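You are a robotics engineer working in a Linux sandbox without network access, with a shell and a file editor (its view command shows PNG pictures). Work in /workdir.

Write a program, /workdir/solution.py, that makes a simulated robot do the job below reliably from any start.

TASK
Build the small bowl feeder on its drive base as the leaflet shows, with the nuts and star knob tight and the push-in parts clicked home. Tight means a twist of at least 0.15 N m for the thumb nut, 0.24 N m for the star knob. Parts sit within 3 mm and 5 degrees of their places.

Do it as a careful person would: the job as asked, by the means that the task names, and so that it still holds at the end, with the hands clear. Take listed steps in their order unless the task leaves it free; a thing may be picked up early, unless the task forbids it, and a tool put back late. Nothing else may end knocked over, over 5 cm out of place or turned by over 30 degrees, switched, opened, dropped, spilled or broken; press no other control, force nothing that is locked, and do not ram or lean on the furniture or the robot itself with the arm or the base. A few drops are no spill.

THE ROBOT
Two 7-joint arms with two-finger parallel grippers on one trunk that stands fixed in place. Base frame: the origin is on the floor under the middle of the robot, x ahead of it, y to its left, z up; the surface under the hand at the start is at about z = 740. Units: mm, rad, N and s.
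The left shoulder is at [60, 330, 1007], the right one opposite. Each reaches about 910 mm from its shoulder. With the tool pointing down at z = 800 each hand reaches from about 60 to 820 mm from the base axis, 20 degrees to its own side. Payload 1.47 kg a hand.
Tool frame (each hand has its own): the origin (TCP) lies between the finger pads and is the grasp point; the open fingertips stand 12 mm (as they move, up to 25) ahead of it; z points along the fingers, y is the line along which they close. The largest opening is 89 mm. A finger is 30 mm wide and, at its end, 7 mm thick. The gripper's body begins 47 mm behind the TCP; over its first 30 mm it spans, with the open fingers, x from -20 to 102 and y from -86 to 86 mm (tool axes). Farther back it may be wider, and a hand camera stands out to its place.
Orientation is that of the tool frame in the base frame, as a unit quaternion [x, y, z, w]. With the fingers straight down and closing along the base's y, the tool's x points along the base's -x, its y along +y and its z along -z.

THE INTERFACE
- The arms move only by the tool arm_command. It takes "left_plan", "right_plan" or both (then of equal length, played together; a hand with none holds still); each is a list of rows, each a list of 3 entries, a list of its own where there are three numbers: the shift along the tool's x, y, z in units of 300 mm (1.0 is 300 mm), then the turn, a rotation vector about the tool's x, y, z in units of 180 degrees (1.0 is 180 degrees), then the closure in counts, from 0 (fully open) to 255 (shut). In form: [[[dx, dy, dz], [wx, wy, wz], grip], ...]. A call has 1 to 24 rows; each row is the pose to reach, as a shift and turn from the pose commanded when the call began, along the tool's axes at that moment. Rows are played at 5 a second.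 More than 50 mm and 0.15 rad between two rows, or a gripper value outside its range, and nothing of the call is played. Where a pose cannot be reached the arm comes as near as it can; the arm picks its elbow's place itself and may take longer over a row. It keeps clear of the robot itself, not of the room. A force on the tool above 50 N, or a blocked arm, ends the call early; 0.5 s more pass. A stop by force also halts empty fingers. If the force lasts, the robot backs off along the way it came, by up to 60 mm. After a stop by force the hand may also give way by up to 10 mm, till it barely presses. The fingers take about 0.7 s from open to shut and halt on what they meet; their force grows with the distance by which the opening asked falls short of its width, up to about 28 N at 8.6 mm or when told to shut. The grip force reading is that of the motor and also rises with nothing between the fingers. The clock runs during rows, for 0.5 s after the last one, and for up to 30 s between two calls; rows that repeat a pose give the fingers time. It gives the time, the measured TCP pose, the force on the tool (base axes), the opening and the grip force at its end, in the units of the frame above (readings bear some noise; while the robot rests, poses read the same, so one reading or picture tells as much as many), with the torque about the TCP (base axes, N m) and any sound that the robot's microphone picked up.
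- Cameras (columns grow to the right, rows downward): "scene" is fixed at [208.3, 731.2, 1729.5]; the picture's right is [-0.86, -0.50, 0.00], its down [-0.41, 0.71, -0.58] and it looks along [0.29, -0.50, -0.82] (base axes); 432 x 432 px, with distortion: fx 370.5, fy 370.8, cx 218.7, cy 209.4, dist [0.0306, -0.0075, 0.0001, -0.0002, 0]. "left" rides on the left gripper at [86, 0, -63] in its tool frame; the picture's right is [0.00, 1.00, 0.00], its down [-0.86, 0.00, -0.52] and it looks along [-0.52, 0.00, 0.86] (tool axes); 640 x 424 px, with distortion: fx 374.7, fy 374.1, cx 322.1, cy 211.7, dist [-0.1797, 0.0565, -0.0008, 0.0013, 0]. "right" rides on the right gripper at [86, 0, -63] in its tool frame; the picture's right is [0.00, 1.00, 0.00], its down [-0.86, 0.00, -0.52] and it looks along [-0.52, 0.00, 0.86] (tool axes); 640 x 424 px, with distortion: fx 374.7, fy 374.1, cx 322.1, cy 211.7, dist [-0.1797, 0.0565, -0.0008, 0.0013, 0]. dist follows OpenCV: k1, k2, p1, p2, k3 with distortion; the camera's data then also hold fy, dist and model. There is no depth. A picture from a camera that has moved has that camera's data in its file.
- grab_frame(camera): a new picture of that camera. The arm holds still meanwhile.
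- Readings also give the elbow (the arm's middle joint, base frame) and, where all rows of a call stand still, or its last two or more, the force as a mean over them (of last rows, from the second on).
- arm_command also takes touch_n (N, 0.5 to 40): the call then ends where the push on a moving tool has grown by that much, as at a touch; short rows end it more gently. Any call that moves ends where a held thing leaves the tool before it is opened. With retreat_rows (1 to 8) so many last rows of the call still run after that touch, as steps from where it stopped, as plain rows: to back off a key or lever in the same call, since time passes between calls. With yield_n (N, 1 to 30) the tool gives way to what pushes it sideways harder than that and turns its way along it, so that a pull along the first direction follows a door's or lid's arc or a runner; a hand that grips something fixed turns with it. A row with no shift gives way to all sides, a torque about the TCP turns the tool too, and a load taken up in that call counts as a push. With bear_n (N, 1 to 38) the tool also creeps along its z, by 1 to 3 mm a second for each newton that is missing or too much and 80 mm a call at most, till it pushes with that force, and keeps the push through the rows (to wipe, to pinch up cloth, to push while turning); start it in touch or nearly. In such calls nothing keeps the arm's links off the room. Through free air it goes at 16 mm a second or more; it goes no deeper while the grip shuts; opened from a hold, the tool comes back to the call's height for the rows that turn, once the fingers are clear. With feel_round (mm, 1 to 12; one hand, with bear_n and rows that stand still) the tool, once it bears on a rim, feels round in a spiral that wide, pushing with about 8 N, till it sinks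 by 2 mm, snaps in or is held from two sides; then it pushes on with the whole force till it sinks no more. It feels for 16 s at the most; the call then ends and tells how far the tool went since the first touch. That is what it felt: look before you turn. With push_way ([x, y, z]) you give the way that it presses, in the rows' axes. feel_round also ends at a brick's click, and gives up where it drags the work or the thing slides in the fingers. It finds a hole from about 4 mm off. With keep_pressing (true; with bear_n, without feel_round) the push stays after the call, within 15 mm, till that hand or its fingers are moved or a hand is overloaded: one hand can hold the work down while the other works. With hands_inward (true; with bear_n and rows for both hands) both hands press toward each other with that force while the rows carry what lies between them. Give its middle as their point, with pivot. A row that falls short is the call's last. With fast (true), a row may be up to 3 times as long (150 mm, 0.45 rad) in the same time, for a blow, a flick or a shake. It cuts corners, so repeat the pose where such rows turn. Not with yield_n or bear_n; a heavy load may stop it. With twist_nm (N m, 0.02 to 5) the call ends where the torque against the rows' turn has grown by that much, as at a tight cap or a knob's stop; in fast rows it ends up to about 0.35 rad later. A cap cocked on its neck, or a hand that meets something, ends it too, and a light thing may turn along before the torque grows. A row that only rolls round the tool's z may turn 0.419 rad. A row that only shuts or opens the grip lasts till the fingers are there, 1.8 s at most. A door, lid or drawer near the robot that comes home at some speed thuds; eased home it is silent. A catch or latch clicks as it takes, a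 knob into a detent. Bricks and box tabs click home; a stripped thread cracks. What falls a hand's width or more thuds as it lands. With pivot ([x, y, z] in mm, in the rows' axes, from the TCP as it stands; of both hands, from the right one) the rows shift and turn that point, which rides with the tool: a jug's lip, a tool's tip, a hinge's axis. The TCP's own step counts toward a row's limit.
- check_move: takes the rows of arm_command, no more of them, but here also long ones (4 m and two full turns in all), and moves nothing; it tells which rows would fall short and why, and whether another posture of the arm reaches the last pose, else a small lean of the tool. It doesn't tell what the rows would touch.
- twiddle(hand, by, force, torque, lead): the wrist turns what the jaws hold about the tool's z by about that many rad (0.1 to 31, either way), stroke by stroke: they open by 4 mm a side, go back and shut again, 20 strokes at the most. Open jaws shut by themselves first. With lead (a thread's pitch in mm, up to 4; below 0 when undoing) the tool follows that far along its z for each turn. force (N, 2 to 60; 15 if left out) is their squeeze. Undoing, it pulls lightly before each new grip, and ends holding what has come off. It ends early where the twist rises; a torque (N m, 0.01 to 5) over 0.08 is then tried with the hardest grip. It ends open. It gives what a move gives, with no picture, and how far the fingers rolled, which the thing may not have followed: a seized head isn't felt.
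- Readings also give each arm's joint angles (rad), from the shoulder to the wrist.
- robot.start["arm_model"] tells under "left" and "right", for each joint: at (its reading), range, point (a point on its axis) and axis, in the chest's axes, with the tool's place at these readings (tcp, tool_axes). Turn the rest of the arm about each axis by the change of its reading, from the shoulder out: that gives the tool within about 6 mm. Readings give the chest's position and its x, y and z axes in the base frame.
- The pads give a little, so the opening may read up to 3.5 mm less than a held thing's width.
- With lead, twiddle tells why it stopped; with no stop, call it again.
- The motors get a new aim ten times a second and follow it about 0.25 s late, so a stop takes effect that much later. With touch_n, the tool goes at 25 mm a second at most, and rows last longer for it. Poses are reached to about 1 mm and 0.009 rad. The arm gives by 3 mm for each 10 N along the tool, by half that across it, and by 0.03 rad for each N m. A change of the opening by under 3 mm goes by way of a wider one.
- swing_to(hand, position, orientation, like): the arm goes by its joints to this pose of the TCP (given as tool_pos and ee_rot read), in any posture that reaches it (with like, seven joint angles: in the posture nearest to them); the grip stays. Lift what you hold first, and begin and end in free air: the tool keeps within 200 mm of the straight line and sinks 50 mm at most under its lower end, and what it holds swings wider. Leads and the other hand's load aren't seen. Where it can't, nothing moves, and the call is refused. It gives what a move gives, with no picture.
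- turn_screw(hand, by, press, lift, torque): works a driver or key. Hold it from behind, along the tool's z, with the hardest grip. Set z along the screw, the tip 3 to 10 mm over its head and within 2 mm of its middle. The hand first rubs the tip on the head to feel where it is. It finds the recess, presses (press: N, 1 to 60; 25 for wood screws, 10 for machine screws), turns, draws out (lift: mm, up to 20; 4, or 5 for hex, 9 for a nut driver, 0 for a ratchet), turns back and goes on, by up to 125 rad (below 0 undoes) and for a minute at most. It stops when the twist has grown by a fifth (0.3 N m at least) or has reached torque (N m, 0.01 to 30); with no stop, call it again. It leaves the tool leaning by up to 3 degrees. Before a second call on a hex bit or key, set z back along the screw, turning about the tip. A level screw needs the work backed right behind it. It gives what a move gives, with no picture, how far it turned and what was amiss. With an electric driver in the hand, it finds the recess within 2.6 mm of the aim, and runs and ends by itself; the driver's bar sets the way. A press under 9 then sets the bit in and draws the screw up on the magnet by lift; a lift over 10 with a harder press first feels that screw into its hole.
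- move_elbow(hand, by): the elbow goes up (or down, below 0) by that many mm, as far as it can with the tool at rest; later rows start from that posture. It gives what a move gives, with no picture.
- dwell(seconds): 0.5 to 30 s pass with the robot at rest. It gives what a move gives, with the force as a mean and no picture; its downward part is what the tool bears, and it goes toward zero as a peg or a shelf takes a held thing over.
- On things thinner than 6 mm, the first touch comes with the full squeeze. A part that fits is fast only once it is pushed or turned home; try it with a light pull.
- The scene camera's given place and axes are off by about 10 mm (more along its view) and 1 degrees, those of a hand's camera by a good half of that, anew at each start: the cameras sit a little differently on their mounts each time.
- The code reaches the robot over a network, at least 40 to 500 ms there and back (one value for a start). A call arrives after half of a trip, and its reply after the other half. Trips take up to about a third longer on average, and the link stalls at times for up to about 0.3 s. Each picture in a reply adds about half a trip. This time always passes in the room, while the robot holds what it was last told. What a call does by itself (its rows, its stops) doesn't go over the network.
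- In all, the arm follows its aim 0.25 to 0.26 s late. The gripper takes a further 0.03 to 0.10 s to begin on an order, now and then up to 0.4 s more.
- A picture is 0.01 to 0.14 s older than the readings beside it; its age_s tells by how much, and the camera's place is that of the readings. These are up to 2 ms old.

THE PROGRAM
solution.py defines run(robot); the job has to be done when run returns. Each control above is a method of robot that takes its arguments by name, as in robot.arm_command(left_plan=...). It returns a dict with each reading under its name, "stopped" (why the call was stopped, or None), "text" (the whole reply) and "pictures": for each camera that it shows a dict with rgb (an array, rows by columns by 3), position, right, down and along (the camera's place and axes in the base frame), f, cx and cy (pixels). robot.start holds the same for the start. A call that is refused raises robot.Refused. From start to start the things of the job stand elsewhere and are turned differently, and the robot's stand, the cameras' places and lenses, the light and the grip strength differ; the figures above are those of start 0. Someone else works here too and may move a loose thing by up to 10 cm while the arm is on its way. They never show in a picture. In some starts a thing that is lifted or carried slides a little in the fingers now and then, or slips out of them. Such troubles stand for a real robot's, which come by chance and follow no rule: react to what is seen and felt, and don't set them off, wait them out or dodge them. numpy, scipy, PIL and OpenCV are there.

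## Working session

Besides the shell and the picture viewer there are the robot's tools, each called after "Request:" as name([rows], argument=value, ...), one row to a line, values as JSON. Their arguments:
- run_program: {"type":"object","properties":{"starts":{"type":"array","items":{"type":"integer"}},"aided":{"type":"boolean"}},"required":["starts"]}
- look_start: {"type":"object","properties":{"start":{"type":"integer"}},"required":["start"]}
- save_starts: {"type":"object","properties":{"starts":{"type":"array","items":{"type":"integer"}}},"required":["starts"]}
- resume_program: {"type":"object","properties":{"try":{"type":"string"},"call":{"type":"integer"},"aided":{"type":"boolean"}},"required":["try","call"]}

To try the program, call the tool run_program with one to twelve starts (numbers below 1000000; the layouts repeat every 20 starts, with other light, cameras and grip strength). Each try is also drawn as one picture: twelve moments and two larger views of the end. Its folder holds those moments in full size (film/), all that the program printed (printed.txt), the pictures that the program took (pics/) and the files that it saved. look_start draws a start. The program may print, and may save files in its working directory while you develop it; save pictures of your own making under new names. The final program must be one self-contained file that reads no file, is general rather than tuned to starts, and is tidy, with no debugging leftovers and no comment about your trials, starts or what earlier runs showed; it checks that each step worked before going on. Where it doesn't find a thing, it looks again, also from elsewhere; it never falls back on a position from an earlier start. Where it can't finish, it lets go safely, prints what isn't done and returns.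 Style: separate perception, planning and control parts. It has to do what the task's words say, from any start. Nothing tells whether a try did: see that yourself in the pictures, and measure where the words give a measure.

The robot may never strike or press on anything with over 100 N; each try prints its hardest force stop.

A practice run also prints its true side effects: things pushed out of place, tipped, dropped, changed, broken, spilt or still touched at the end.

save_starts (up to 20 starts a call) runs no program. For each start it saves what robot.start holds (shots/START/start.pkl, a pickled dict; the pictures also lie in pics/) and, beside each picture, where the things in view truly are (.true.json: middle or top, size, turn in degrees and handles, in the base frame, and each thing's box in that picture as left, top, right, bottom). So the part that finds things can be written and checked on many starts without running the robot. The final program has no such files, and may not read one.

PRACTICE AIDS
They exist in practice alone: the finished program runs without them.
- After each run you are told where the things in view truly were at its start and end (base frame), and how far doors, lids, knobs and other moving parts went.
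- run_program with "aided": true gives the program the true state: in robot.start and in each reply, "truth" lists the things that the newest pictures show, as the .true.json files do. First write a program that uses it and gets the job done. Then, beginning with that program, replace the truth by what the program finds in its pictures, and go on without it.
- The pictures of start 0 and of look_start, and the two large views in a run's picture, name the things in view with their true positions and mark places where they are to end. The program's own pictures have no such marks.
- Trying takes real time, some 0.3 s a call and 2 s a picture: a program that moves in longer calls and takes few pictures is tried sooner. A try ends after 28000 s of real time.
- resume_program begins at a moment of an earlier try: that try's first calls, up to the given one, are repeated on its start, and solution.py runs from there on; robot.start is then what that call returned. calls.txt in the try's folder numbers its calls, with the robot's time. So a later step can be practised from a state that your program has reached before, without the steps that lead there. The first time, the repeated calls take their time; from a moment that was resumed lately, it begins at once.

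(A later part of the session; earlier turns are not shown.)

```bash
cd /workdir && cat src/80_bench* src/85_builder*
```

```text
# ======================================================================================
# The job
# ======================================================================================

class Bench:
    """What is known of the table and the things on it, and the looks that keep it true."""
    ROOM = np.array([[200.0, -800.0], [1060.0, 800.0]])
    # Parts are sought from the most telling to the least; those that look alike are sought together.
    GROUPS = [(FULL_RACK, BOWL, PLATE, COIL), (SPRING, SWITCH, RAIL, CONE), (RELAY, STAR, NUT, KNOB, SENSOR, FUSE)]

    def __init__(self, hands):
        self.hands, self.table, self.things, self.base = hands, self.ROOM, [], None

    def known(self, *apart):
        return [thing for thing in self.things if not thing.lost and thing not in apart]

    def route(self, hand, goal, opening):
        obstacles = Obstacles(self.known())
        for headroom in (120, 40):
            way = plan_route(hand.arm, obstacles, self.table, hand.tool, goal, round(max(opening, hand.opening)), None, headroom)
            if way is not None:
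                return way
        return None

    def travel(self, hand, goal, opening=FULL_OPENING):
        """Takes an empty hand to a pose, once the other is out of the way."""
        for other in self.hands:
            if other is not hand:
                self.park(other)
        self.go(hand, goal, opening)

    def go(self, hand, goal, opening):
        way = self.route(hand, goal, opening)
        if way is None:
            raise Trouble(f"the {hand.side} hand has no clear way")
        if distance(hand.tool, way[0]) > 15 and opening > hand.opening + 15:
            hand.follow(way[:1])
        hand.aim_fingers(opening)
        if abs(hand.read("joint angles")[2]) > 0.45:
            hand.follow(way[:1], way[1:])
            hand.swing(way[-1])
            hand.follow([goal])
        else:
            hand.follow(way[:1], way[1:], [goal])

    def park(self, hand):
        if distance(hand.tool, hand.arm.waiting) > 20:
            try:
                self.go(hand, hand.arm.waiting, hand.opening)
            except Trouble:
                hand.play(straight(hand.tool, shifted(hand.tool, (TABLE_Z + 300 - hand.tool[2, 3]) * UP), 5), touch_n=10)
                hand.swing(hand.arm.waiting)

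    def overview(self):
        """Pictures of the whole table from above everything on it."""
        views = []
        for hand in self.hands:
            for y, facing in ((386, 1), (66, 1), (254, -1), (574, -1)):
                self.travel(hand, pointing_down([510, y * hand.arm.side, 1080], facing * hand.arm.side * PI / 2))
                views.append(hand.look())
        return views

    def looks_at(self, target, span, rolls=(2.1, 0.0, -2.1), hands=None, subject=None):
        """Pictures of a point from several sides, each by the first hand that can; of a subject, only where it shows."""
        views, obstacles = [], Obstacles(self.known())
        hands = hands or sorted(self.hands, key=lambda hand: np.linalg.norm(hand.arm.shoulder - target))

        def shows(tool):
            corners, eye = place(subject.pose, subject.shape.corners), (tool @ MOUNT)[:3, 3]
            return np.any([hidden(corners, eye, thing) for thing in self.known(subject)], 0).mean() < 0.6
        for roll in rolls:
            choices = ((hand, tool) for hand in hands for turned in (0, 0.45, -0.45)
                       for tool in viewpoints(hand.arm, obstacles, target, span, roll * hand.arm.side + turned)
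                       if (subject is None or shows(tool)) and self.route(hand, tool, FULL_OPENING) is not None)
            for hand, tool in itertools.islice(choices, 1):
                self.travel(hand, tool)
                views.append(hand.look())
        return views

    def second_looks(self):
        """Pictures of the table's quarters from other sides than in the overview."""
        corners = self.table.mean(0) + np.ptp(self.table, axis=0) * np.array([[-1, 1], [1, 1], [1, -1], [-1, -1]]) / [5, 4]
        return [view for corner in corners for view in self.looks_at(np.r_[corner, TABLE_Z], 400, (2.5, -0.5))]

    def find_base(self):
        """Finds the table and the drive base, and learns from the base how the cameras sit. Gives the pictures."""
        views = []
        for looks in (self.overview, self.second_looks):
            views += looks()
            table, leaflet = find_bench(views)
            self.table, self.things = self.ROOM if table is None else table, [leaflet] if leaflet else []
            for self.base in Search(views, self.table, self.things).find({BASE: 1}, self.table, enough=0.2):
                calibrate([self.base], views, [], (16, 10, 6, 2))
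                block_over = Thing(Shape("tall things", [block(*np.ptp(self.table, axis=0), 0, 185, "any")], "any"),
                                   upright(*self.table.mean(0), TABLE_Z))
                self.things += [block_over]
                for hand in self.hands[::-1]:
                    views += self.looks_at(place(self.base.pose, (-10, -45, 0)), 350, hands=[hand])
                calibrate([self.base], views, [], (16, 10, 6, 4, 2, 1.5, 1))
                self.table, leaflet = find_bench(views)
                self.things = [self.base, leaflet] if leaflet else [self.base]
                return views
        raise Trouble("the drive base is nowhere to be seen")

    def survey(self):
        """Finds all that is on the table. A part that is not seen stays on the list as lost."""
        views, lacking = self.find_base(), {FULL_RACK: 1, **LOOSE}
        for looks in (list, self.second_looks):
            if any(lacking.values()):
                views += looks()
                search = Search(views, self.table, self.things)
                for group in self.GROUPS:
                    for thing in search.find({shape: lacking[shape] for shape in group if lacking[shape]}, self.table):
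                        self.things.append(thing)
                        lacking[thing.shape] -= 1
        calibrate([thing for thing in self.things if thing.shape.plain], views,
                  [thing for thing in self.things if not thing.shape.plain], (2, 1, 1))
        for rack in [thing for thing in self.things if thing.shape is FULL_RACK]:
            rack.shape = RACK
            self.things += [Thing(shape, rack.pose @ at) for shape, at in IN_RACK]
        missing = [shape for shape, _ in IN_RACK] * lacking.pop(FULL_RACK) + [shape for shape in lacking for _ in range(lacking[shape])]
        self.things += [Thing(shape, upright(*self.table.mean(0), TABLE_Z), lost=True) for shape in missing]

    def relocate(self, part):
        """Looks for a lost part: round where it was last known, from more sides, and then all over the table."""
        last = np.r_[part.middle[:2].clip(self.table[0] + 60, self.table[1] - 60), TABLE_Z + 30]
        near = np.array([last[:2] - 220, last[:2] + 220]).clip(*self.table)
        views, part.fitted = [], False
        for looks, area in ((partial(self.looks_at, last, 340), near),
                            (partial(self.looks_at, last, 400, (-1.1, 1.1), self.hands[::-1]), self.table),
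                            (self.overview, self.table), (self.second_looks, self.table),
                            (partial(self.round_feeder, 260, (2.5, 1.5, 0.5, -0.5, -1.5, -2.5)), self.table)):
            views += looks()
            self.check_parts(views, last)
            for found in Search(views, self.table, self.known()).find({part.shape: 1}, area, standing=False, enough=0.25):
                if not (found.standing and found.score > Search.SURE):
                    views += self.looks_at(found.middle, 220, subject=found)
                    found = Search(best_views(views, found, 5), self.table, self.known()).identify(part.shape, found.middle, False)
                if found.score > 0.36:
                    part.pose, part.lost = found.pose, False
                    return

    def round_feeder(self, span, rolls):
        return self.looks_at(place(self.base.pose, (-10, -60, 80)), span, rolls)

    def check_parts(self, views, spot):
        """Marks parts round a spot as lost if the pictures show that they have been knocked away."""
        for thing in self.known():
            if thing.shape in PINCHES and np.hypot(*(thing.middle - spot)[:2]) < 220:
                seen = refine(thing, best_views(views, thing, 3), self.known(thing), np.array([1, 1, 1, 0, 0, 0.02]), doubts=(2, 1))
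                thing.lost = seen.seen > 250 and seen.score < 0.17

    def confirm(self, part, hand):
        """Looks at a part that the hand is about to grip, and corrects its pose. Gives the correction."""
        views, others = [hand.look()], self.known(part)
        if part.standing:
            seen = refine(part, views, others, doubts=(8, 4, 2, 1.5, 1, 1))
        else:
            seen = refine(part, views, others, np.array([2, 2, 0, 0, 0, 0]), pose(part.middle))
        if seen.score < 0.3:
            part.lost = True
            raise Trouble(f"the {part.shape.name} is not where it was")
        correction, part.pose = seen.pose @ inverse(part.pose), seen.pose
        return correction
class Builder:
    """Works through the leaflet. Each round looks at where the step's part is and does what comes next for it."""
    ROUNDS = 14             # for any one step
    AWKWARD = 7.0           # the cost above which a part is rather set down on the way

    def __init__(self, robot):
        self.link = Link(robot)
        self.hands = {hand.arm: hand for hand in (Hand(self.link, side) for side in ("left", "right"))}
        self.bench, self.steps = Bench(list(self.hands.values())), leaflet_steps()
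        self.parts, self.fast = {}, set()       # each step's part; the steps whose part has clicked or is tight
        self.failures, self.missing = [], set()
        self.staged = self.pressed = None       # the part last set down on the way; that last pressed on

    def undone(self):
        return [step for step in self.steps if step not in self.parts or not self.parts[step].fitted or self.parts[step].lost]

    def build(self):
        for hand in self.hands.values():
            hand.swing(hand.arm.waiting)
        self.bench.survey()
        rounds = Counter()
        while self.undone() or self.found_wanting():
            step = self.undone()[0]
            rounds[step] += 1
            if rounds[step] > self.ROUNDS:
                raise Stuck(f"the {step.shape.name} could not be fitted")
            try:
                self.find_lost(self.part_for(step))
                if step is self.undone()[0]:
                    self.advance(step, self.parts[step])
            except Trouble as trouble:
                print(f"{step.shape.name}: {trouble}; trying again")

    def found_wanting(self):
        """Looks the finished feeder over, and tells whether a part has come out of its place."""
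        views = self.bench.round_feeder(330, (2.1, 0.0, -2.1))
        self.bench.check_parts(views, self.bench.base.middle)
        return bool(self.undone())

    def find_lost(self, needed):
        """Looks for all lost parts, since the hands have to keep clear of them; only the one needed has to turn up."""
        for part in sorted(self.bench.things, key=lambda thing: thing is not needed):
            if part.lost and (part is needed or part not in self.missing):
                self.bench.relocate(part)
                if part.lost:
                    self.missing.add(part)
            if needed.lost:
                raise Stuck(f"the {needed.shape.name} is nowhere to be seen")

    def part_for(self, step):
        if step not in self.parts:
            spare = [thing for thing in self.bench.things if thing.shape is step.shape and thing not in self.parts.values()]
            self.parts[step] = min(spare, key=lambda thing: (thing.lost, distance(thing.pose, self.seat(step))))
            self.failures, self.link.latched = [], False
        return self.parts[step]

    def seat(self, step):
        """Where a step's part belongs, given where the parts under it really are."""
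        seat = self.bench.base.pose @ step.seat
        if not step.rests_on:
            return seat
        tops = [under.shape.corners[under.shape.corners[:, 2] > 0.5 * under.shape.height] for under in step.rests_on]
        ideal = np.vstack([place(self.bench.base.pose @ under.seat, top) for under, top in zip(step.rests_on, tops)])
        real = np.vstack([place(self.parts[under].pose, top) for under, top in zip(step.rests_on, tops)])
        turn = Rotation.align_vectors(real - real.mean(0), ideal - ideal.mean(0))[0]
        position = real.mean(0) + turn.apply(seat[:3, 3] - ideal.mean(0))
        return upright(*position[:2], seat[2, 3], yaw_of(turn.as_matrix() @ seat[:3, :3]))

    def progress(self, step, part):
        """Whether a part has entered its seat, and whether it is home."""
        seat = self.seat(step)
        *aside, height = part.pose[:3, 3] - seat[:3, 3]
        angle = np.arccos(part.pose[2, 2].clip(-1, 1)) if step.pitch else part.deviation(seat)[1]
        entered = np.hypot(*aside) < 3.5 and -3 < height < step.entry - 1.5 and angle < 0.2
        return entered, entered and np.hypot(*aside) < 2.2 and abs(height) < 2 and angle < 0.07

    def advance(self, step, part):
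        entered, home = self.progress(step, part)
        if not entered:
            self.fast.discard(step)
        elif step.clicks and self.link.latched:
            self.fast.add(step)
        if home and (step in self.fast or not (step.clicks or step.pitch)):
            part.fitted, part.pose = True, self.aligned(step, part.pose)
            print(f"{step.shape.name}: fitted")
        elif entered and step.pitch:
            self.tighten(step, part)
        elif entered and step.clicks and self.pressed is not part:
            self.press_home(step, part)
        else:
            self.transfer(step, part)

    def aligned(self, step, actual):
        """Of the poses that look like the actual one, that nearest to the step's seat."""
        turn = yaw_of(self.seat(step)) - yaw_of(actual)
        return actual @ upright(yaw=turn - (wrap(turn, 2 * PI / step.shape.fold) if step.shape.fold else 0))

    def planner(self, part):
        return Planner(list(self.hands), self.bench.table, self.bench.known(part), self.failures)

    def carry_route(self, part, plan, start, rise):
        load = self.hands[plan.arm].load or Thing(part.shape, inverse(plan.grasp.pose))
        return plan_route(plan.arm, Obstacles(self.bench.known(part)), self.bench.table, start, shifted(plan.goal, rise * UP),
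                          round(plan.grasp.pinch.width), load)

    def workable(self, part, plans, rise, dearest=np.inf):
        """The first of the plans for which there are ways to the part and from there to its goal."""
        for plan in itertools.islice(itertools.takewhile(lambda plan: plan.cost < dearest, plans), 25):
            hand, hover = self.hands[plan.arm], backed_off(plan.pick, plan.grasp.standoff)
            if (self.carry_route(part, plan, plan.pick, rise) is not None
                    and (hand.load or self.bench.route(hand, hover, plan.grasp.opening) is not None)):
                return plan
        return None

    def at_seat(self, step, part):
        return distance(part.pose, self.seat(step)) < step.entry and part.pose[2, 2] > 0.9

    def choose(self, step, part):
        """A plan for a part, and whether it ends in the seat or on open table."""
        planner, seat = self.planner(part), self.seat(step)
        if self.at_seat(step, part) or part.shape.height > 150 or part.standing and self.staged is part:
            dearest = np.inf
        else:
            dearest = self.AWKWARD * part.standing
        for plans, to_seat, limit in ((planner.to_seat, True, dearest), (planner.to_table, False, np.inf), (planner.to_seat, True, np.inf)):
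            plan = limit and self.workable(part, plans(part, seat), step.rise if to_seat else 14, limit)
            if plan:
                return plan, to_seat
        part.lost = True
        raise Trouble("there is no way to grip it")

    def transfer(self, step, part):
        """Takes a part to its seat or, if it cannot go there as it lies, stands it on open table."""
        (plan, to_seat), at_seat = self.choose(step, part), self.at_seat(step, part)
        hand, sagging = self.hands[plan.arm], np.hypot(*(part.middle - plan.pick[:3, 3])[:2]) > 40
        self.pick_up(part, plan)
        self.fast.discard(step)
        self.pressed, self.link.latched = None, self.link.latched and at_seat
        try:
            if to_seat:
                self.try_seat(step, part, plan, sagging)
            if hand.load:
                self.set_down(step, part, None if to_seat else plan, plan.grasp, hand)
        except Slipped:
            part.pose, part.lost, hand.load = hand.tool @ hand.load.pose, True, None
            raise
        except Trouble:
            if hand.load:
                part.pose = hand.abandon()
            part.lost = True
            raise

    def pick_up(self, part, plan):
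        hand, grasp = self.hands[plan.arm], plan.grasp
        self.failures.append(plan.pick)
        self.bench.travel(hand, backed_off(plan.pick, grasp.standoff), grasp.opening)
        goal = self.bench.confirm(part, hand) @ plan.pick
        if distance(goal, plan.pick) > 4:
            self.failures.pop()
            raise Trouble("it has been moved")
        hand.approach(goal)
        hand.grip(part.shape, grasp, goal)
        self.failures.pop()

    def carry(self, part, plan, rise, sagging):
        """Carries the load to a little over its goal, and looks how it hangs in the fingers there."""
        hand = self.hands[plan.arm]
        way = self.carry_route(part, plan, hand.tool, rise)
        if way is None:
            raise Trouble("there is no way to carry it")
        hand.follow(way[:1], way[1:], [shifted(plan.goal, rise * UP)])
        view = hand.look()
        seen = refine_held(hand.load, view, Sketch(view, self.bench.table, self.bench.known(part)), sagging)
        if seen.score > 0.22:
            hand.load = seen
        return view

    def try_seat(self, step, part, plan, sagging):
        """Carries the load to its seat and fits it there; if that fails it stays in the hand."""
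        hand = self.hands[plan.arm]
        turn = inverse(self.seat(step)) @ plan.goal @ inverse(plan.grasp.pose)
        try:
            view = self.carry(part, plan, step.rise, sagging)
            self.remeasure([view], part, [Thing(part.shape, hand.tool @ hand.load.pose)])
            hand.insert(self.seat(step) @ turn, step)
        except Slipped:
            raise
        except Trouble as trouble:
            print(f"{step.shape.name}: {trouble}; setting it down")
            self.failures.append(plan.goal)
            return
        part.pose = hand.tool @ hand.load.pose
        hand.let_go(plan.grasp)
        self.inspect(step, part, hand)

    def set_down(self, step, part, plan, grasp, hand):
        """Stands the load on the table, by a plan or wherever there is room."""
        if plan is None:
            part.pose = hand.tool @ inverse(grasp.pose)
            plan = self.workable(part, self.planner(part).to_table(replace(part), self.seat(step), (hand, grasp)), 14)
        if plan is None:
            raise Trouble("there is no way to the table")
        self.carry(part, plan, 14, False)
        hand.feel(shifted(plan.goal, -1 * UP), 2.5, 2.5)
        released = hand.tool @ hand.load.pose
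        part.pose, self.staged = released, part
        hand.let_go(grasp)
        part.pose = upright(*released[:2, 3], TABLE_Z, yaw_of(released))
        seen = refine(part, [hand.look()], self.bench.known(part), doubts=(12, 6, 3, 2, 1.5, 1, 1))
        part.pose, part.lost = seen.pose, released[2, 2] < 0.9 or seen.score < 0.42

    def remeasure(self, views, part, covers=()):
        """Corrects the poses of the fitted parts that others are still to rest on."""
        for under in {under for step in self.undone() for under in step.rests_on} - set(self.undone()):
            thing = self.parts[under]
            seen = refine_seated(thing, views, self.bench.known(thing, *[part] * len(covers)) + list(covers))
            if seen.score > 0.33 and seen.seen > 200 and distance(seen.pose, thing.pose) < 2.5:
                thing.pose = halfway(thing.pose, seen.pose)

    def inspect(self, step, part, hand):
        """Looks how a part sits that has been let go of in its seat; if it may have caught askew, from more sides."""
        views, seat, others = [hand.look()], self.seat(step), self.bench.known(part)
        spins = (0, 0.35, -0.35) if step.pitch and part.shape.fold else (0,)
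        seen = refine_placed(part, views, others, seat, spins)
        entered, home = self.progress(step, seen)
        if step.clicks or seen.score < 0.3 or not (entered if step.pitch else home):
            views += self.bench.looks_at(part.middle, 170 + part.shape.extent, (1.2, -1.2), [hand], part)
            seen = refine_placed(part, views, others, seat, spins)
            askew = refine_askew(seen, views, others)
            seen = askew if askew.score > seen.score + 0.08 else seen
        part.pose, part.lost = seen.pose, seen.score < 0.27
        self.remeasure(views, part)

    def from_above(self, part, tools, grasp):
        """Brings the best hand over the best of some upright poses of the tool, and gives both."""
        stances = self.planner(part).stances(tools, grasp, list(self.hands))
        choices = sorted(((cost + 0.3 * abs(wrist) + distance(self.hands[arm].tool, tool) / 300, arm, tool)
                          for arm in stances for tool, cost, wrist in stances[arm]), key=lambda choice: choice[0])
        for _, arm, tool in choices:
            hand, hover = self.hands[arm], backed_off(tool, grasp.standoff)
            if self.bench.route(hand, hover, grasp.opening) is not None:
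                self.bench.travel(hand, hover, grasp.opening)
                return hand, tool
        raise Trouble("no hand gets at it")

    def tighten(self, step, part):
        """Screws down a part that sits on its stud."""
        seat, pinch = self.seat(step), PINCHES[part.shape][0]
        grasp = Grasp(part.shape, pinch, pointing_down(pinch.point + (fingertip(pinch.width) - pinch.depth + 1.5) * UP, 0), 0)
        at = upright(*seat[:2, 3], part.pose[2, 3], yaw_of(part.pose))
        hand, tool = self.from_above(part, at @ symmetries(part.shape) @ grasp.pose, grasp)
        hand.approach(tool)
        if hand.screw(shifted(tool, seat[:3, 3] - at[:3, 3]), step):
            self.fast.add(step)
        part.pose = upright(*seat[:3, 3], yaw_of(hand.tool @ inverse(grasp.pose)))
        hand.follow([backed_off(hand.tool, grasp.standoff)])
        self.inspect(step, part, hand)

    def press_home(self, step, part):
        """Presses on a part that has entered its seat but has not clicked."""
        seat, top = self.seat(step), (0, 0, part.shape.height)
        grasp = Grasp(part.shape, Pinch(top, "round", 0, 0), pointing_down(top + fingertip(0) * UP, 0), 0)
        hand, tool = self.from_above(part, upright(*part.pose[:3, 3]) @ symmetries(KNOB) @ grasp.pose, grasp)
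        hand.press(shifted(tool, (seat[2, 3] - part.pose[2, 3]) * UP))
        self.pressed = part
        self.fast.add(step)
        hand.follow([backed_off(hand.tool, grasp.standoff)])
        hand.set_fingers(60)
        self.inspect(step, part, hand)

    def withdraw(self):
        """Takes both hands away, having let go of anything that they still hold."""
        for hand in self.hands.values():
            with suppress(Trouble):
                if hand.load:
                    hand.abandon()
                self.bench.park(hand)


def run(robot):
    builder = Builder(robot)
    try:
        builder.build()
    except (Trouble, Stuck) as trouble:
        print(f"Stopping: {trouble}.")
    builder.withdraw()
    undone = [step.shape.name for step in builder.undone()]
    print("Not fitted: " + ", ".join(undone) + "." if undone else "The feeder is built.")
```

```bash
cd /workdir && cat src/35_edges* src/40_search*
```

```text
def hidden(points, eye, thing):
    """Which of the points a thing hides from the eye."""
    sight, middle = unit(points - eye), thing.middle - eye
    near = np.linalg.norm(np.cross(sight, middle), axis=1) < thing.shape.extent + 1
    result = np.zeros(len(points), bool)
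    if near.any():
        into = inverse(thing.pose)
        points, eye = place(into, points[near]), place(into, eye)
        result[near] = np.any([solid.hides(points, eye) for solid in thing.shape.solids], 0)
    return result


def edge_points(thing, view, others):
    """Points a few pixels apart on the visible edges of a thing, and the edges' directions."""
    edges = thing.shape.edges
    sight = place(inverse(thing.pose), view.eye) - edges[:, :3]
    edges = edges[(edges[:, 6:9] * sight).sum(1) * (edges[:, 9:] * sight).sum(1) <= 0]
    starts, ends = place(thing.pose, edges[:, :3]), place(thing.pose, edges[:, 3:6])
    lengths = np.linalg.norm(view.project(starts) - view.project(ends), axis=1)
    counts = np.clip(np.round(lengths / 3), 1, 60).astype(int)
    which = np.repeat(np.arange(len(edges)), counts)
    part = (np.arange(len(which)) + 0.5 - (np.cumsum(counts) - counts)[which]) / counts[which]
    points = starts[which] + part[:, None] * (ends - starts)[which]
    keep = view.inside(view.project(points), 6)
    for cover in [thing, view.fingers, *others]:
        keep[keep] = ~hidden(points[keep], view.eye, cover)
    return points[keep], unit(ends - starts)[which[keep]], np.minimum(lengths / counts / 3, 1)[which[keep]]


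def contrast_across(view, pixels, across, steps):
    """The picture's contrast across each expected edge, at so many pixels from it."""
    lines, along = pixels[:, None] + steps[:, None] * across[:, None], across[:, ::-1] * [1, -1]
    change = sum(side * cv2.remap(view.rgb, (lines + (0.5 * side * across + k * along)[:, None]).astype(np.float32),
                                  None, cv2.INTER_CUBIC, borderMode=cv2.BORDER_REPLICATE)
                 for side in (-1, 1) for k in (-1, 0, 1))
    return np.linalg.norm(change, axis=2) / 3


def common_shift(view, pixels, across, lengths, reach):
    """The shift in the picture that puts most of the expected edges on real ones."""
    contrast = contrast_across(view, pixels, across, np.arange(-3 * reach, 3 * reach + 1) / 2)
    shifts = np.mgrid[-reach:reach + 1, -reach:reach + 1].reshape(2, -1).T
    hits = np.take_along_axis(contrast / (contrast + 25), np.round(2 * across @ shifts.T + 3 * reach).astype(int), 1)
    return shifts[(lengths @ hits * (1 - 0.05 * (shifts ** 2).sum(1) / reach ** 2)).argmax()]


def seek_edges(view, pixels, across, doubt):
    """How far off the picture's edges lie, across the expected ones, and how clear they are."""
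    steps = np.arange(-1, 1.001, 1 / 12) * (max(2.0, 2.2 * doubt) + 0.5)
    contrast = contrast_across(view, pixels, across, steps)
    before, peak, after = contrast[:, :-2], contrast[:, 1:-1], contrast[:, 2:]
    merit = ((peak >= before) & (peak > after)) * peak / (peak + 30) * np.exp(-0.5 * (steps[1:-1] / doubt) ** 2)
    best = np.arange(len(pixels)), merit.argmax(1)
    fine = np.clip(0.5 * (before - after)[best] / np.minimum((before - 2 * peak + after)[best], -1e-6), -1, 1)
    clarity = np.where(merit[best] > 0, peak[best] ** 2 / (peak[best] ** 2 + 15.0 ** 2), 0)
    return steps[1:-1][best[1]] + fine * (steps[1] - steps[0]), clarity


@dataclass
class EdgeMatch:
    """A thing's edges as measured in one picture."""
    view: View
    points: np.ndarray
    slopes: np.ndarray      # pixels across the edge for each mm that its point moves
    misses: np.ndarray
    clarity: np.ndarray
    lengths: np.ndarray     # the share of edge that each point stands for

    def influence(self, frame):
        """How the edges shift with a shift along, and a turn about, the axes of a frame."""
        return np.c_[self.slopes @ frame[:3, :3], np.cross(self.points - frame[:3, 3], self.slopes) @ frame[:3, :3]]


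def match_edges(thing, views, others, doubt):
    """With a doubt of over 3 pixels, the edges are first sought all together."""
    matches = []
    for view in views:
        points, directions, lengths = edge_points(thing, view, others)
        if len(points) >= 8:
            pixels = view.project(points)
            across = unit(view.project(points + 0.1 * directions) - pixels)[:, ::-1] * [-1, 1]
            slopes = ((view.project(points + 0.1 * np.eye(3)[:, None]) - pixels) * across).sum(2).T / 0.1
            shift = common_shift(view, pixels, across, lengths, doubt) if doubt > 3 else np.zeros(2)
            misses, clarity = seek_edges(view, pixels + shift, across, min(doubt, 2.5))
            matches.append(EdgeMatch(view, points, slopes, misses + across @ shift, clarity, lengths))
    return matches


def robust_step(influence, matches, doubt, leeway, so_far):
    """The change that best explains the edges' misses, held back by each value's leeway."""
    misses = np.concatenate([match.misses for match in matches])
    trust = np.concatenate([match.clarity * match.lengths for match in matches])
    stiffness, step = 1 / np.maximum(leeway, 1e-6) ** 2, np.zeros(len(leeway))
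    for tolerance in np.geomspace(2 * doubt, 0.8 * min(doubt, 2.5), 6):
        weighted = influence.T * trust / (1 + ((misses - influence @ step) / tolerance) ** 2) ** 2
        step = np.linalg.solve(weighted @ influence + np.diag(stiffness), weighted @ misses - stiffness * so_far)
    return step


ON_TABLE = np.array([20, 20, 0, 0, 0, 0.3])
FREE = np.array([5, 5, 5, 0.2, 0.2, 0.2])
MOUNT_LEEWAY = np.array([4, 4, 7, 0.012, 0.012, 0.012])


def refine(thing, views, others, leeway=ON_TABLE, pivot=None, doubts=(5, 2, 1.5, 1, 1)):
    """Moves a thing till its edges lie on those of the pictures.

    The leeway tells how far it may shift along and turn about the pivot's axes, or else its own.
    The score is the share of its visible edges that the pictures show."""
    if pivot is None:
        pivot, leeway = thing.pose @ pose(thing.shape.centre), leeway * [1, 1, 1, 1, 1, thing.shape.fold > 0]
    thing, so_far = replace(thing, score=0.0, seen=0.0), np.zeros(6)
    for doubt in doubts:
        matches = match_edges(thing, views, others, doubt)
        if not matches:
            return thing
        step = robust_step(np.vstack([match.influence(pivot) for match in matches]), matches, doubt, leeway, so_far)
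        so_far += step
        thing.pose = pivot @ pose(step[:3], step[3:]) @ inverse(pivot) @ thing.pose
        pivot = shifted(pivot, pivot[:3, :3] @ step[:3])
    lengths = np.concatenate([match.lengths for match in matches])
    hits = np.concatenate([match.clarity * np.exp(-(match.misses / 1.2) ** 2) for match in matches])
    thing.score, thing.seen = lengths @ hits / lengths.sum(), 3 * lengths.sum()
    return thing


def refine_height(thing, views, others, rises):
    """Fits of a thing that can only have moved up or down, each from another height."""
    return [refine(replace(thing, pose=shifted(thing.pose, rise * UP)), views, others, 3 * np.eye(6)[2], pose(thing.middle))
            for rise in rises]


def refine_seated(thing, views, others):
    """Fits a part that rests in its seat, where it has a little play; a tall one may lean there."""
    lean = 0.02 * (thing.shape.height > 80)
    return refine(thing, views, others, np.array([1, 1, 0, lean, lean, 0.1 * (thing.shape.fold > 0)]), thing.pose)


def refine_placed(part, views, others, seat, spins):
    """Fits a part that has been put upright into its seat, though maybe not all the way, or spun by some angles."""
    height = part.pose[2, 3] - seat[2, 3]
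    fits = [fit for spin in spins for fit in refine_height(
        replace(part, pose=upright(*seat[:3, 3], yaw_of(part.pose) + spin)), views, others, (height, 0, 6))]
    seen = max(fits, key=lambda fit: fit.score - 0.002 * abs(fit.pose[2, 3] - part.pose[2, 3]))
    if abs(seen.pose[2, 3] - seat[2, 3]) < 1.8:
        seen.pose[2, 3] = seat[2, 3]
    return refine_seated(seen, views, others)


def refine_askew(part, views, others):
    """Fits a part that may have come to sit askew."""
    leans = [replace(part, pose=part.pose @ pose(turn=lean)) for lean in np.vstack([[0, 0, 0], circle(0.12, 0, sides=4)])]
    return max((refine(leaning, views, others, FREE / 2, doubts=(4, 2, 1.5, 1, 1)) for leaning in leans), key=lambda fit: fit.score)


def calibrate(things, views, others, doubts):
    """Corrects the places of things on the table together with how the cameras sit on their mounts."""
    cameras = list(dict.fromkeys(view.camera for view in views))
    leeway = np.r_[np.tile(MOUNT_LEEWAY, len(cameras)), np.tile(ON_TABLE, len(things))]
    for doubt in doubts:
        matches, rows = [], []
        for k, thing in enumerate(things, len(cameras)):
            for match in match_edges(thing, views, [other for other in things + others if other is not thing], doubt):
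                row = np.zeros((len(match.misses), len(leeway) // 6, 6))
                row[:, cameras.index(match.view.camera)] = -match.influence(match.view.frame)
                row[:, k] = match.influence(thing.pose)
                matches.append(match)
                rows.append(row.reshape(len(row), -1))
        so_far = np.r_[np.ravel([[c.offset[:3, 3], rotation_vector(c.offset)] for c in cameras]), np.zeros(6 * len(things))]
        steps = robust_step(np.vstack(rows), matches, doubt, leeway, so_far).reshape(-1, 2, 3)
        for camera, step in zip(cameras, steps):
            camera.offset = camera.offset @ pose(*step)
        for thing, step in zip(things, steps[len(cameras):]):
            thing.pose = thing.pose @ pose(*step)
def best_views(views, thing, count=4):
    """The pictures that show most of a thing, and from nearest."""
    points = place(thing.pose, thing.shape.corners[::max(1, len(thing.shape.corners) // 24)])

    def merit(view):
        shown = view.inside(view.project(points), 4) & ~hidden(points, view.eye, view.fingers)
        return shown.mean() / np.linalg.norm(view.eye - thing.middle)
    return [view for view in sorted(views, key=merit, reverse=True)[:count] if merit(view) > 0]


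def firmness(colour):
    """How surely a face shows its colour; bare metal mirrors what is round it."""
    return 0.3 if colour in ("metal", "grey") else 0.7


@cache
class Dots:
    """Dots spread over a shape's faces, with the sides from which each can be seen."""
    SIDES = Rotation.from_euler("yz", np.c_[np.arccos(np.linspace(-0.99, 0.99, 120)), 2.4 * np.arange(120)]).apply(UP)

    def __init__(self, shape):
        chance, whole = np.random.default_rng(0), Thing(shape, np.eye(4))
        corners, normals, colours = map(np.array, zip(*(
            ([ring.mean(0), ring[k - 1], ring[k]], normal, colour) for solid in shape.solids
            for ring, normal, colour in solid.faces() if colour in COLOURS for k in range(len(ring)))))
        areas = np.linalg.norm(np.cross(corners[:, 1] - corners[:, 0], corners[:, 2] - corners[:, 0]), axis=1)
        shares = areas / [np.sqrt(areas[colours == colour].sum()) for colour in colours]
        picks = chance.choice(len(areas), 260 + int(1.5 * shape.extent), p=shares / shares.sum())
        points = np.einsum("nk,nkj->nj", chance.dirichlet([1, 1, 1], len(picks)), corners[picks])
        seen = np.array([~hidden(points, shape.centre + 2000 * side, whole) & (normals[picks] @ side > -0.2)
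                         for side in self.SIDES])
        keep = seen.mean(0) > 0.03
        for hole in (hole for solid in shape.solids for hole in solid.holes if solid.closed):
            keep &= (abs(points[:, 2] - hole[0, 2]) > 0.01) | (np.linalg.norm(points - hole.mean(0), axis=1) > np.ptp(hole, axis=0)[:2].min() / 2)
        self.points, self.normals, self.seen = np.float32(points[keep]), np.float32(normals[picks[keep]]), seen[:, keep]
        self.inks = np.array([INKS.index(colour) for colour in colours[picks[keep]]])
        self.firmness = np.float32([firmness(colour) for colour in colours[picks[keep]]])
        self.keyed, self.centre = self.points[self.inks == INKS.index(shape.key)], shape.centre

    def agreement(self, poses, sketches):
        """For each pose, the evidence that its visible dots gather, and how much of them is seen."""
        gathered, shown = np.zeros((2, len(poses)))
        for sketch in sketches:
            frames = np.float32(sketch.into @ poses)
            turns, shifts = frames[:, :3, :3], frames[:, :3, 3]
            away = np.einsum("ni,nij->nj", shifts, turns) + self.centre
            sight = np.float32(-unit(away))
            cells, visible = sketch.cells(self.points @ turns.transpose(0, 2, 1) + shifts[:, None])
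            weights = (sight @ self.normals.T).clip(0) * (self.seen[(sight @ self.SIDES.T).argmax(1)] & visible)
            sharpness = min(1.0, 350 / np.linalg.norm(away, axis=1).mean()) ** 2 * 4 / len(self.points)
            gathered += sharpness * (weights * sketch.evidence(cells, self.inks, self.firmness)).sum(1)
            shown += sharpness * weights.sum(1)
        return gathered, shown


def with_colours(thing, sketches):
    """A fitted thing with a score that covers its colours as well as its edges."""
    gathered, shown = Dots(thing.shape).agreement(thing.pose[None], sketches)
    return replace(thing, score=0.65 * thing.score + 0.35 * gathered[0] / (shown[0] + 0.25))


def refine_held(load, view, sketch, sagging):
    """Fits a part in the fingers. It may have slid or turned there, but that takes clear signs unless it sags."""
    gripped = replace(load, pose=view.tool @ load.pose)

    def apart(a, b):
        return np.linalg.norm(place(a.pose, load.shape.corners) - place(b.pose, load.shape.corners), axis=1).max()
    slid = max((with_colours(fit, [sketch]) for fit in refine_height(gripped, [view], [], (0, -4, -8, -13, -18))
                if fit.pose[2, 3] < gripped.pose[2, 3] + 3), default=replace(gripped, score=0.0),
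               key=lambda fit: fit.score - 0.003 * apart(fit, gripped))
    spins = (-0.16, -0.08, 0.08, 0.16) if load.shape.fold and PINCHES[load.shape][0].axis == "round" else ()
    leeway = np.array([3, 0.5, 3, 0.05 if sagging else 0.01, 0.12, 0.06 if sagging or spins else 0.01])
    pivot = upright(*view.tool[:3, 3], yaw_of(view.tool))
    turned = max((with_colours(refine(start, [view], [], leeway, pivot, doubts), [sketch])
                  for start in [gripped, slid] + [replace(slid, pose=slid.pose @ upright(yaw=spin)) for spin in spins]
                  for doubts in ((12, 8, 5, 3, 2, 1.5, 1, 1), (4, 3, 2, 1.5, 1, 1))), key=lambda fit: fit.score)
    if sagging or turned.score > slid.score + 0.08 and apart(turned, slid) > 3.5:
        seen = max(turned, slid, key=lambda fit: fit.score)
    else:
        seen = slid if apart(slid, gripped) > 2 else replace(slid, pose=gripped.pose)
    return replace(seen, pose=inverse(view.tool) @ seen.pose)


def fit_colours(shape, spot, sketches, standing):
    """The best few poses round a spot by their colours: upright on the table, or else any way round."""
    dots, chance = Dots(shape), np.random.default_rng(0)
    may_shift, may_turn = ([1, 1, 0], [0, 0, shape.fold > 0]) if standing else ([1, 1, 1], [1, 1, 1])

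    def posed(turns, middles):
        return poses_of(turns.as_matrix(), middles - turns.apply(shape.centre))

    def merit(turns, middles):
        poses = posed(turns, middles)
        sunk = TABLE_Z - poses[:, 2, 3] - (poses[:, 2, :3] @ dots.points.T).min(1)
        return dots.agreement(poses, sketches)[0] - 0.05 * (sunk - 1).clip(0)

    count = 500 if standing else 3000
    turns = Rotation.from_rotvec(chance.uniform(-PI, PI, (count, 3)) * may_turn) if standing else Rotation.from_quat(chance.normal(size=(count, 4)))
    middles = spot + chance.normal(0, 3, (count, 3)) - turns.apply(chance.choice(dots.keyed, count) - shape.centre)
    middles[:, 2] = TABLE_Z + shape.centre[2] if standing else middles[:, 2]
    merits = merit(turns, middles)
    for boldness, kept in zip(np.geomspace(1, 0.12, 12), np.geomspace(count / 30, count / 120 + 4, 12).astype(int)):
        parents = np.repeat(np.argsort(-merits)[:kept], 16)
        steps = boldness * chance.normal(size=(2, len(parents), 3)) * (np.arange(len(parents)) % 16 > 0)[:, None]
        turns = Rotation.from_rotvec(0.25 * steps[0] * may_turn) * turns[parents]
        middles = middles[parents] + (2 + 0.08 * shape.extent) * steps[1] * may_shift
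        merits = merit(turns, middles)
        best = merits.reshape(kept, 16).argmax(1) + 16 * np.arange(kept)
        turns, middles, merits = turns[best], middles[best], merits[best]
    found = []
    for k in np.argsort(-merits):
        thing = Thing(shape, posed(turns, middles)[k])
        if merits[k] > 0.7 * merits.max() > 0 and all(thing.deviation(other.pose)[1] > 0.45 for other in found):
            found.append(thing)
    return found[:4]


def grid(area, cell):
    return np.dstack(np.meshgrid(*(np.arange(low, high, cell) for low, high in area.T), [0.0])[:3])


def patches(shape, sketches, area, levels):
    """Places where the pictures agree that a shape's key colour lies, the likeliest first."""
    cell, size = 3.0, min(np.ptp(Dots(shape).keyed, axis=0)[:2].min(), 120.0)
    points, votes = grid(area, cell), []
    for level in levels:
        gathered, shown = np.zeros((2, *points.shape[:2]), np.float32)
        for sketch in sketches:
            cells, visible = sketch.cells(place(sketch.into, points + level * UP))
            gathered += visible * sketch.evidence(cells, INKS.index(shape.key), 0.2)
            shown += visible
        gathered, shown = (cv2.GaussianBlur(sums, (0, 0), max(2.4, size / 4) / cell) for sums in (gathered, shown))
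        votes.append(gathered / (shown + 1))
    best, span = np.max(votes, 0), 2 * int(0.7 * shape.radius / cell) + 3
    peaks = (best == cv2.dilate(best, np.ones((span, span)))) & (best > 0.01)
    return (points[peaks] + np.array(levels)[np.argmax(votes, 0)[peaks], None] * UP)[np.argsort(-best[peaks])]


def overlap(a, b):
    """Whether two things would take up the same room."""
    small, large = sorted((a, b), key=lambda thing: thing.shape.extent)
    points = place(inverse(large.pose) @ small.pose, 0.7 * small.shape.skin[::3] + 0.3 * small.shape.centre)
    return np.any([(points @ solid.normals.T < solid.offsets).all(1) for solid in large.shape.solids], 0).mean() > 0.15


class Search:
    """Finds things in a set of pictures; the others that are known hide them and explain colours away."""
    SURE = 0.55

    def __init__(self, views, table, known):
        self.views, self.table, self.known = views, table, list(known)
        self.sketches = {view: Sketch(view, table, known) for view in views}

    def identify(self, shape, spot, standing):
        """The likeliest pose of a shape at a spot, known to stand on the table or not. Its score covers colours and edges."""
        views = best_views(self.views, Thing(shape, pose(spot - shape.centre)), 5)
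        sketches, fits = [self.sketches[view] for view in views], []

        def polish(guesses, leeway, doubts=(2.5, 2, 1.5, 1, 1)):
            for guess in guesses:
                thing = refine(guess, views, self.known, leeway, doubts=doubts)
                fits.append((with_colours(thing, sketches), thing.score))

        def best():
            usual = np.mean([thing.seen for thing, _ in fits] or 1) + 1
            return max(fits, default=[Thing(shape, pose(spot), 0.0)], key=lambda fit:
                       fit[0].score + 0.04 * fit[0].standing + 0.65 * (fit[1] - 0.3) * (fit[0].seen / usual - 1))[0]
        for leeway in [ON_TABLE] if standing else [ON_TABLE, FREE]:
            guesses = fit_colours(shape, spot, sketches, leeway is ON_TABLE)
            polish(guesses, leeway)
            if 0.1 < best().score < 0.65:
                polish(guesses, leeway, (10, 6, 4, 2, 1.5, 1, 1))
        if not standing:
            middle = best().pose @ pose(shape.centre)
            polish([Thing(shape, middle @ pose(turn=PI * axis) @ pose(-shape.centre)) for axis in np.eye(3)], FREE, (5, 3, 2, 1.5, 1, 1))
        return best()

    def candidates(self, shape, count, area, standing):
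        heights = Dots(shape).keyed[:, 2]
        levels = [min(40.0, (heights.mean() + heights.max()) / 2)] if standing else np.arange(6, 215, 8)
        found = []
        for spot in patches(shape, self.sketches.values(), area, TABLE_Z + np.array(levels))[:count + 4]:
            sure = [thing for thing in found if thing.score > self.SURE]
            if len(sure) <= count and all(np.linalg.norm(thing.middle - spot) > shape.extent for thing in sure):
                found.append(self.identify(shape, spot, standing))
        return found

    def find(self, wanted, area, standing=True, enough=0.33):
        """Up to the wanted number of each shape within an area. Where two claim a place, the better fit wins."""
        found, lacking = [], dict(wanted)
        candidates = [thing for shape, count in wanted.items() for thing in self.candidates(shape, count, area, standing)]
        for thing in sorted(candidates, key=lambda thing: -thing.score):
            if lacking[thing.shape] and thing.score > enough and not any(overlap(thing, other) for other in self.known + found):
                lacking[thing.shape] -= 1
                found.append(thing)
        for thing, sketch in itertools.product(found, self.sketches.values()):
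            sketch.draw(thing)
        self.known += found
        return found


def find_bench(views):
    """The area of the table and the leaflet on it, from where any picture shows bare table."""
    cell, room = 4.0, np.array([[100.0, -800.0], [1060.0, 800.0]])
    points = grid(room, cell) + TABLE_Z * UP
    votes, shown = np.zeros((2, *points.shape[:2]))
    for sketch in (Sketch(view, room, []) for view in views):
        cells, visible = sketch.cells(place(sketch.into, points))
        votes, shown = votes + visible * sketch.fits[0].take(cells) / 255, shown + visible
    bare = cv2.morphologyEx(np.uint8(votes > 0.25 * shown + 0.1), cv2.MORPH_OPEN, None)
    count, _, boxes, _ = cv2.connectedComponentsWithStats(bare)
    if count < 2:
        return None, None
    left, top, width, height, _ = boxes[1 + boxes[1:, 4].argmax()]
    table = room[0] + cell * np.array([[left, top], [left + width, top + height]])
    leaflet, around = Thing(LEAFLET, np.eye(4), 0.0), grid(cell * np.array([[-64, -64], [65, 65]]), cell)
    for yaw in np.radians(np.arange(-90, 90, 2)):
        x, y, _ = np.moveaxis(place(upright(yaw=-yaw), around), 2, 0)
        inside = (abs(x) < 97) & (abs(y) < 210)
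        front, sides = (abs(x + 105) < 8) & (abs(y) < 210), (abs(x + 37) < 60) & (abs(abs(y) - 218) < 8)
        weights = np.float32(front / front.sum() / 2 + sides / sides.sum() / 2 - 2 * inside / inside.sum())
        _, score, _, (column, row) = cv2.minMaxLoc(cv2.filter2D(np.float32(bare), -1, weights, borderType=cv2.BORDER_CONSTANT))
        if score > leaflet.score:
            leaflet = Thing(LEAFLET, upright(*points[row, column], yaw), score)
    return table, leaflet if leaflet.score > 0.5 else None
```

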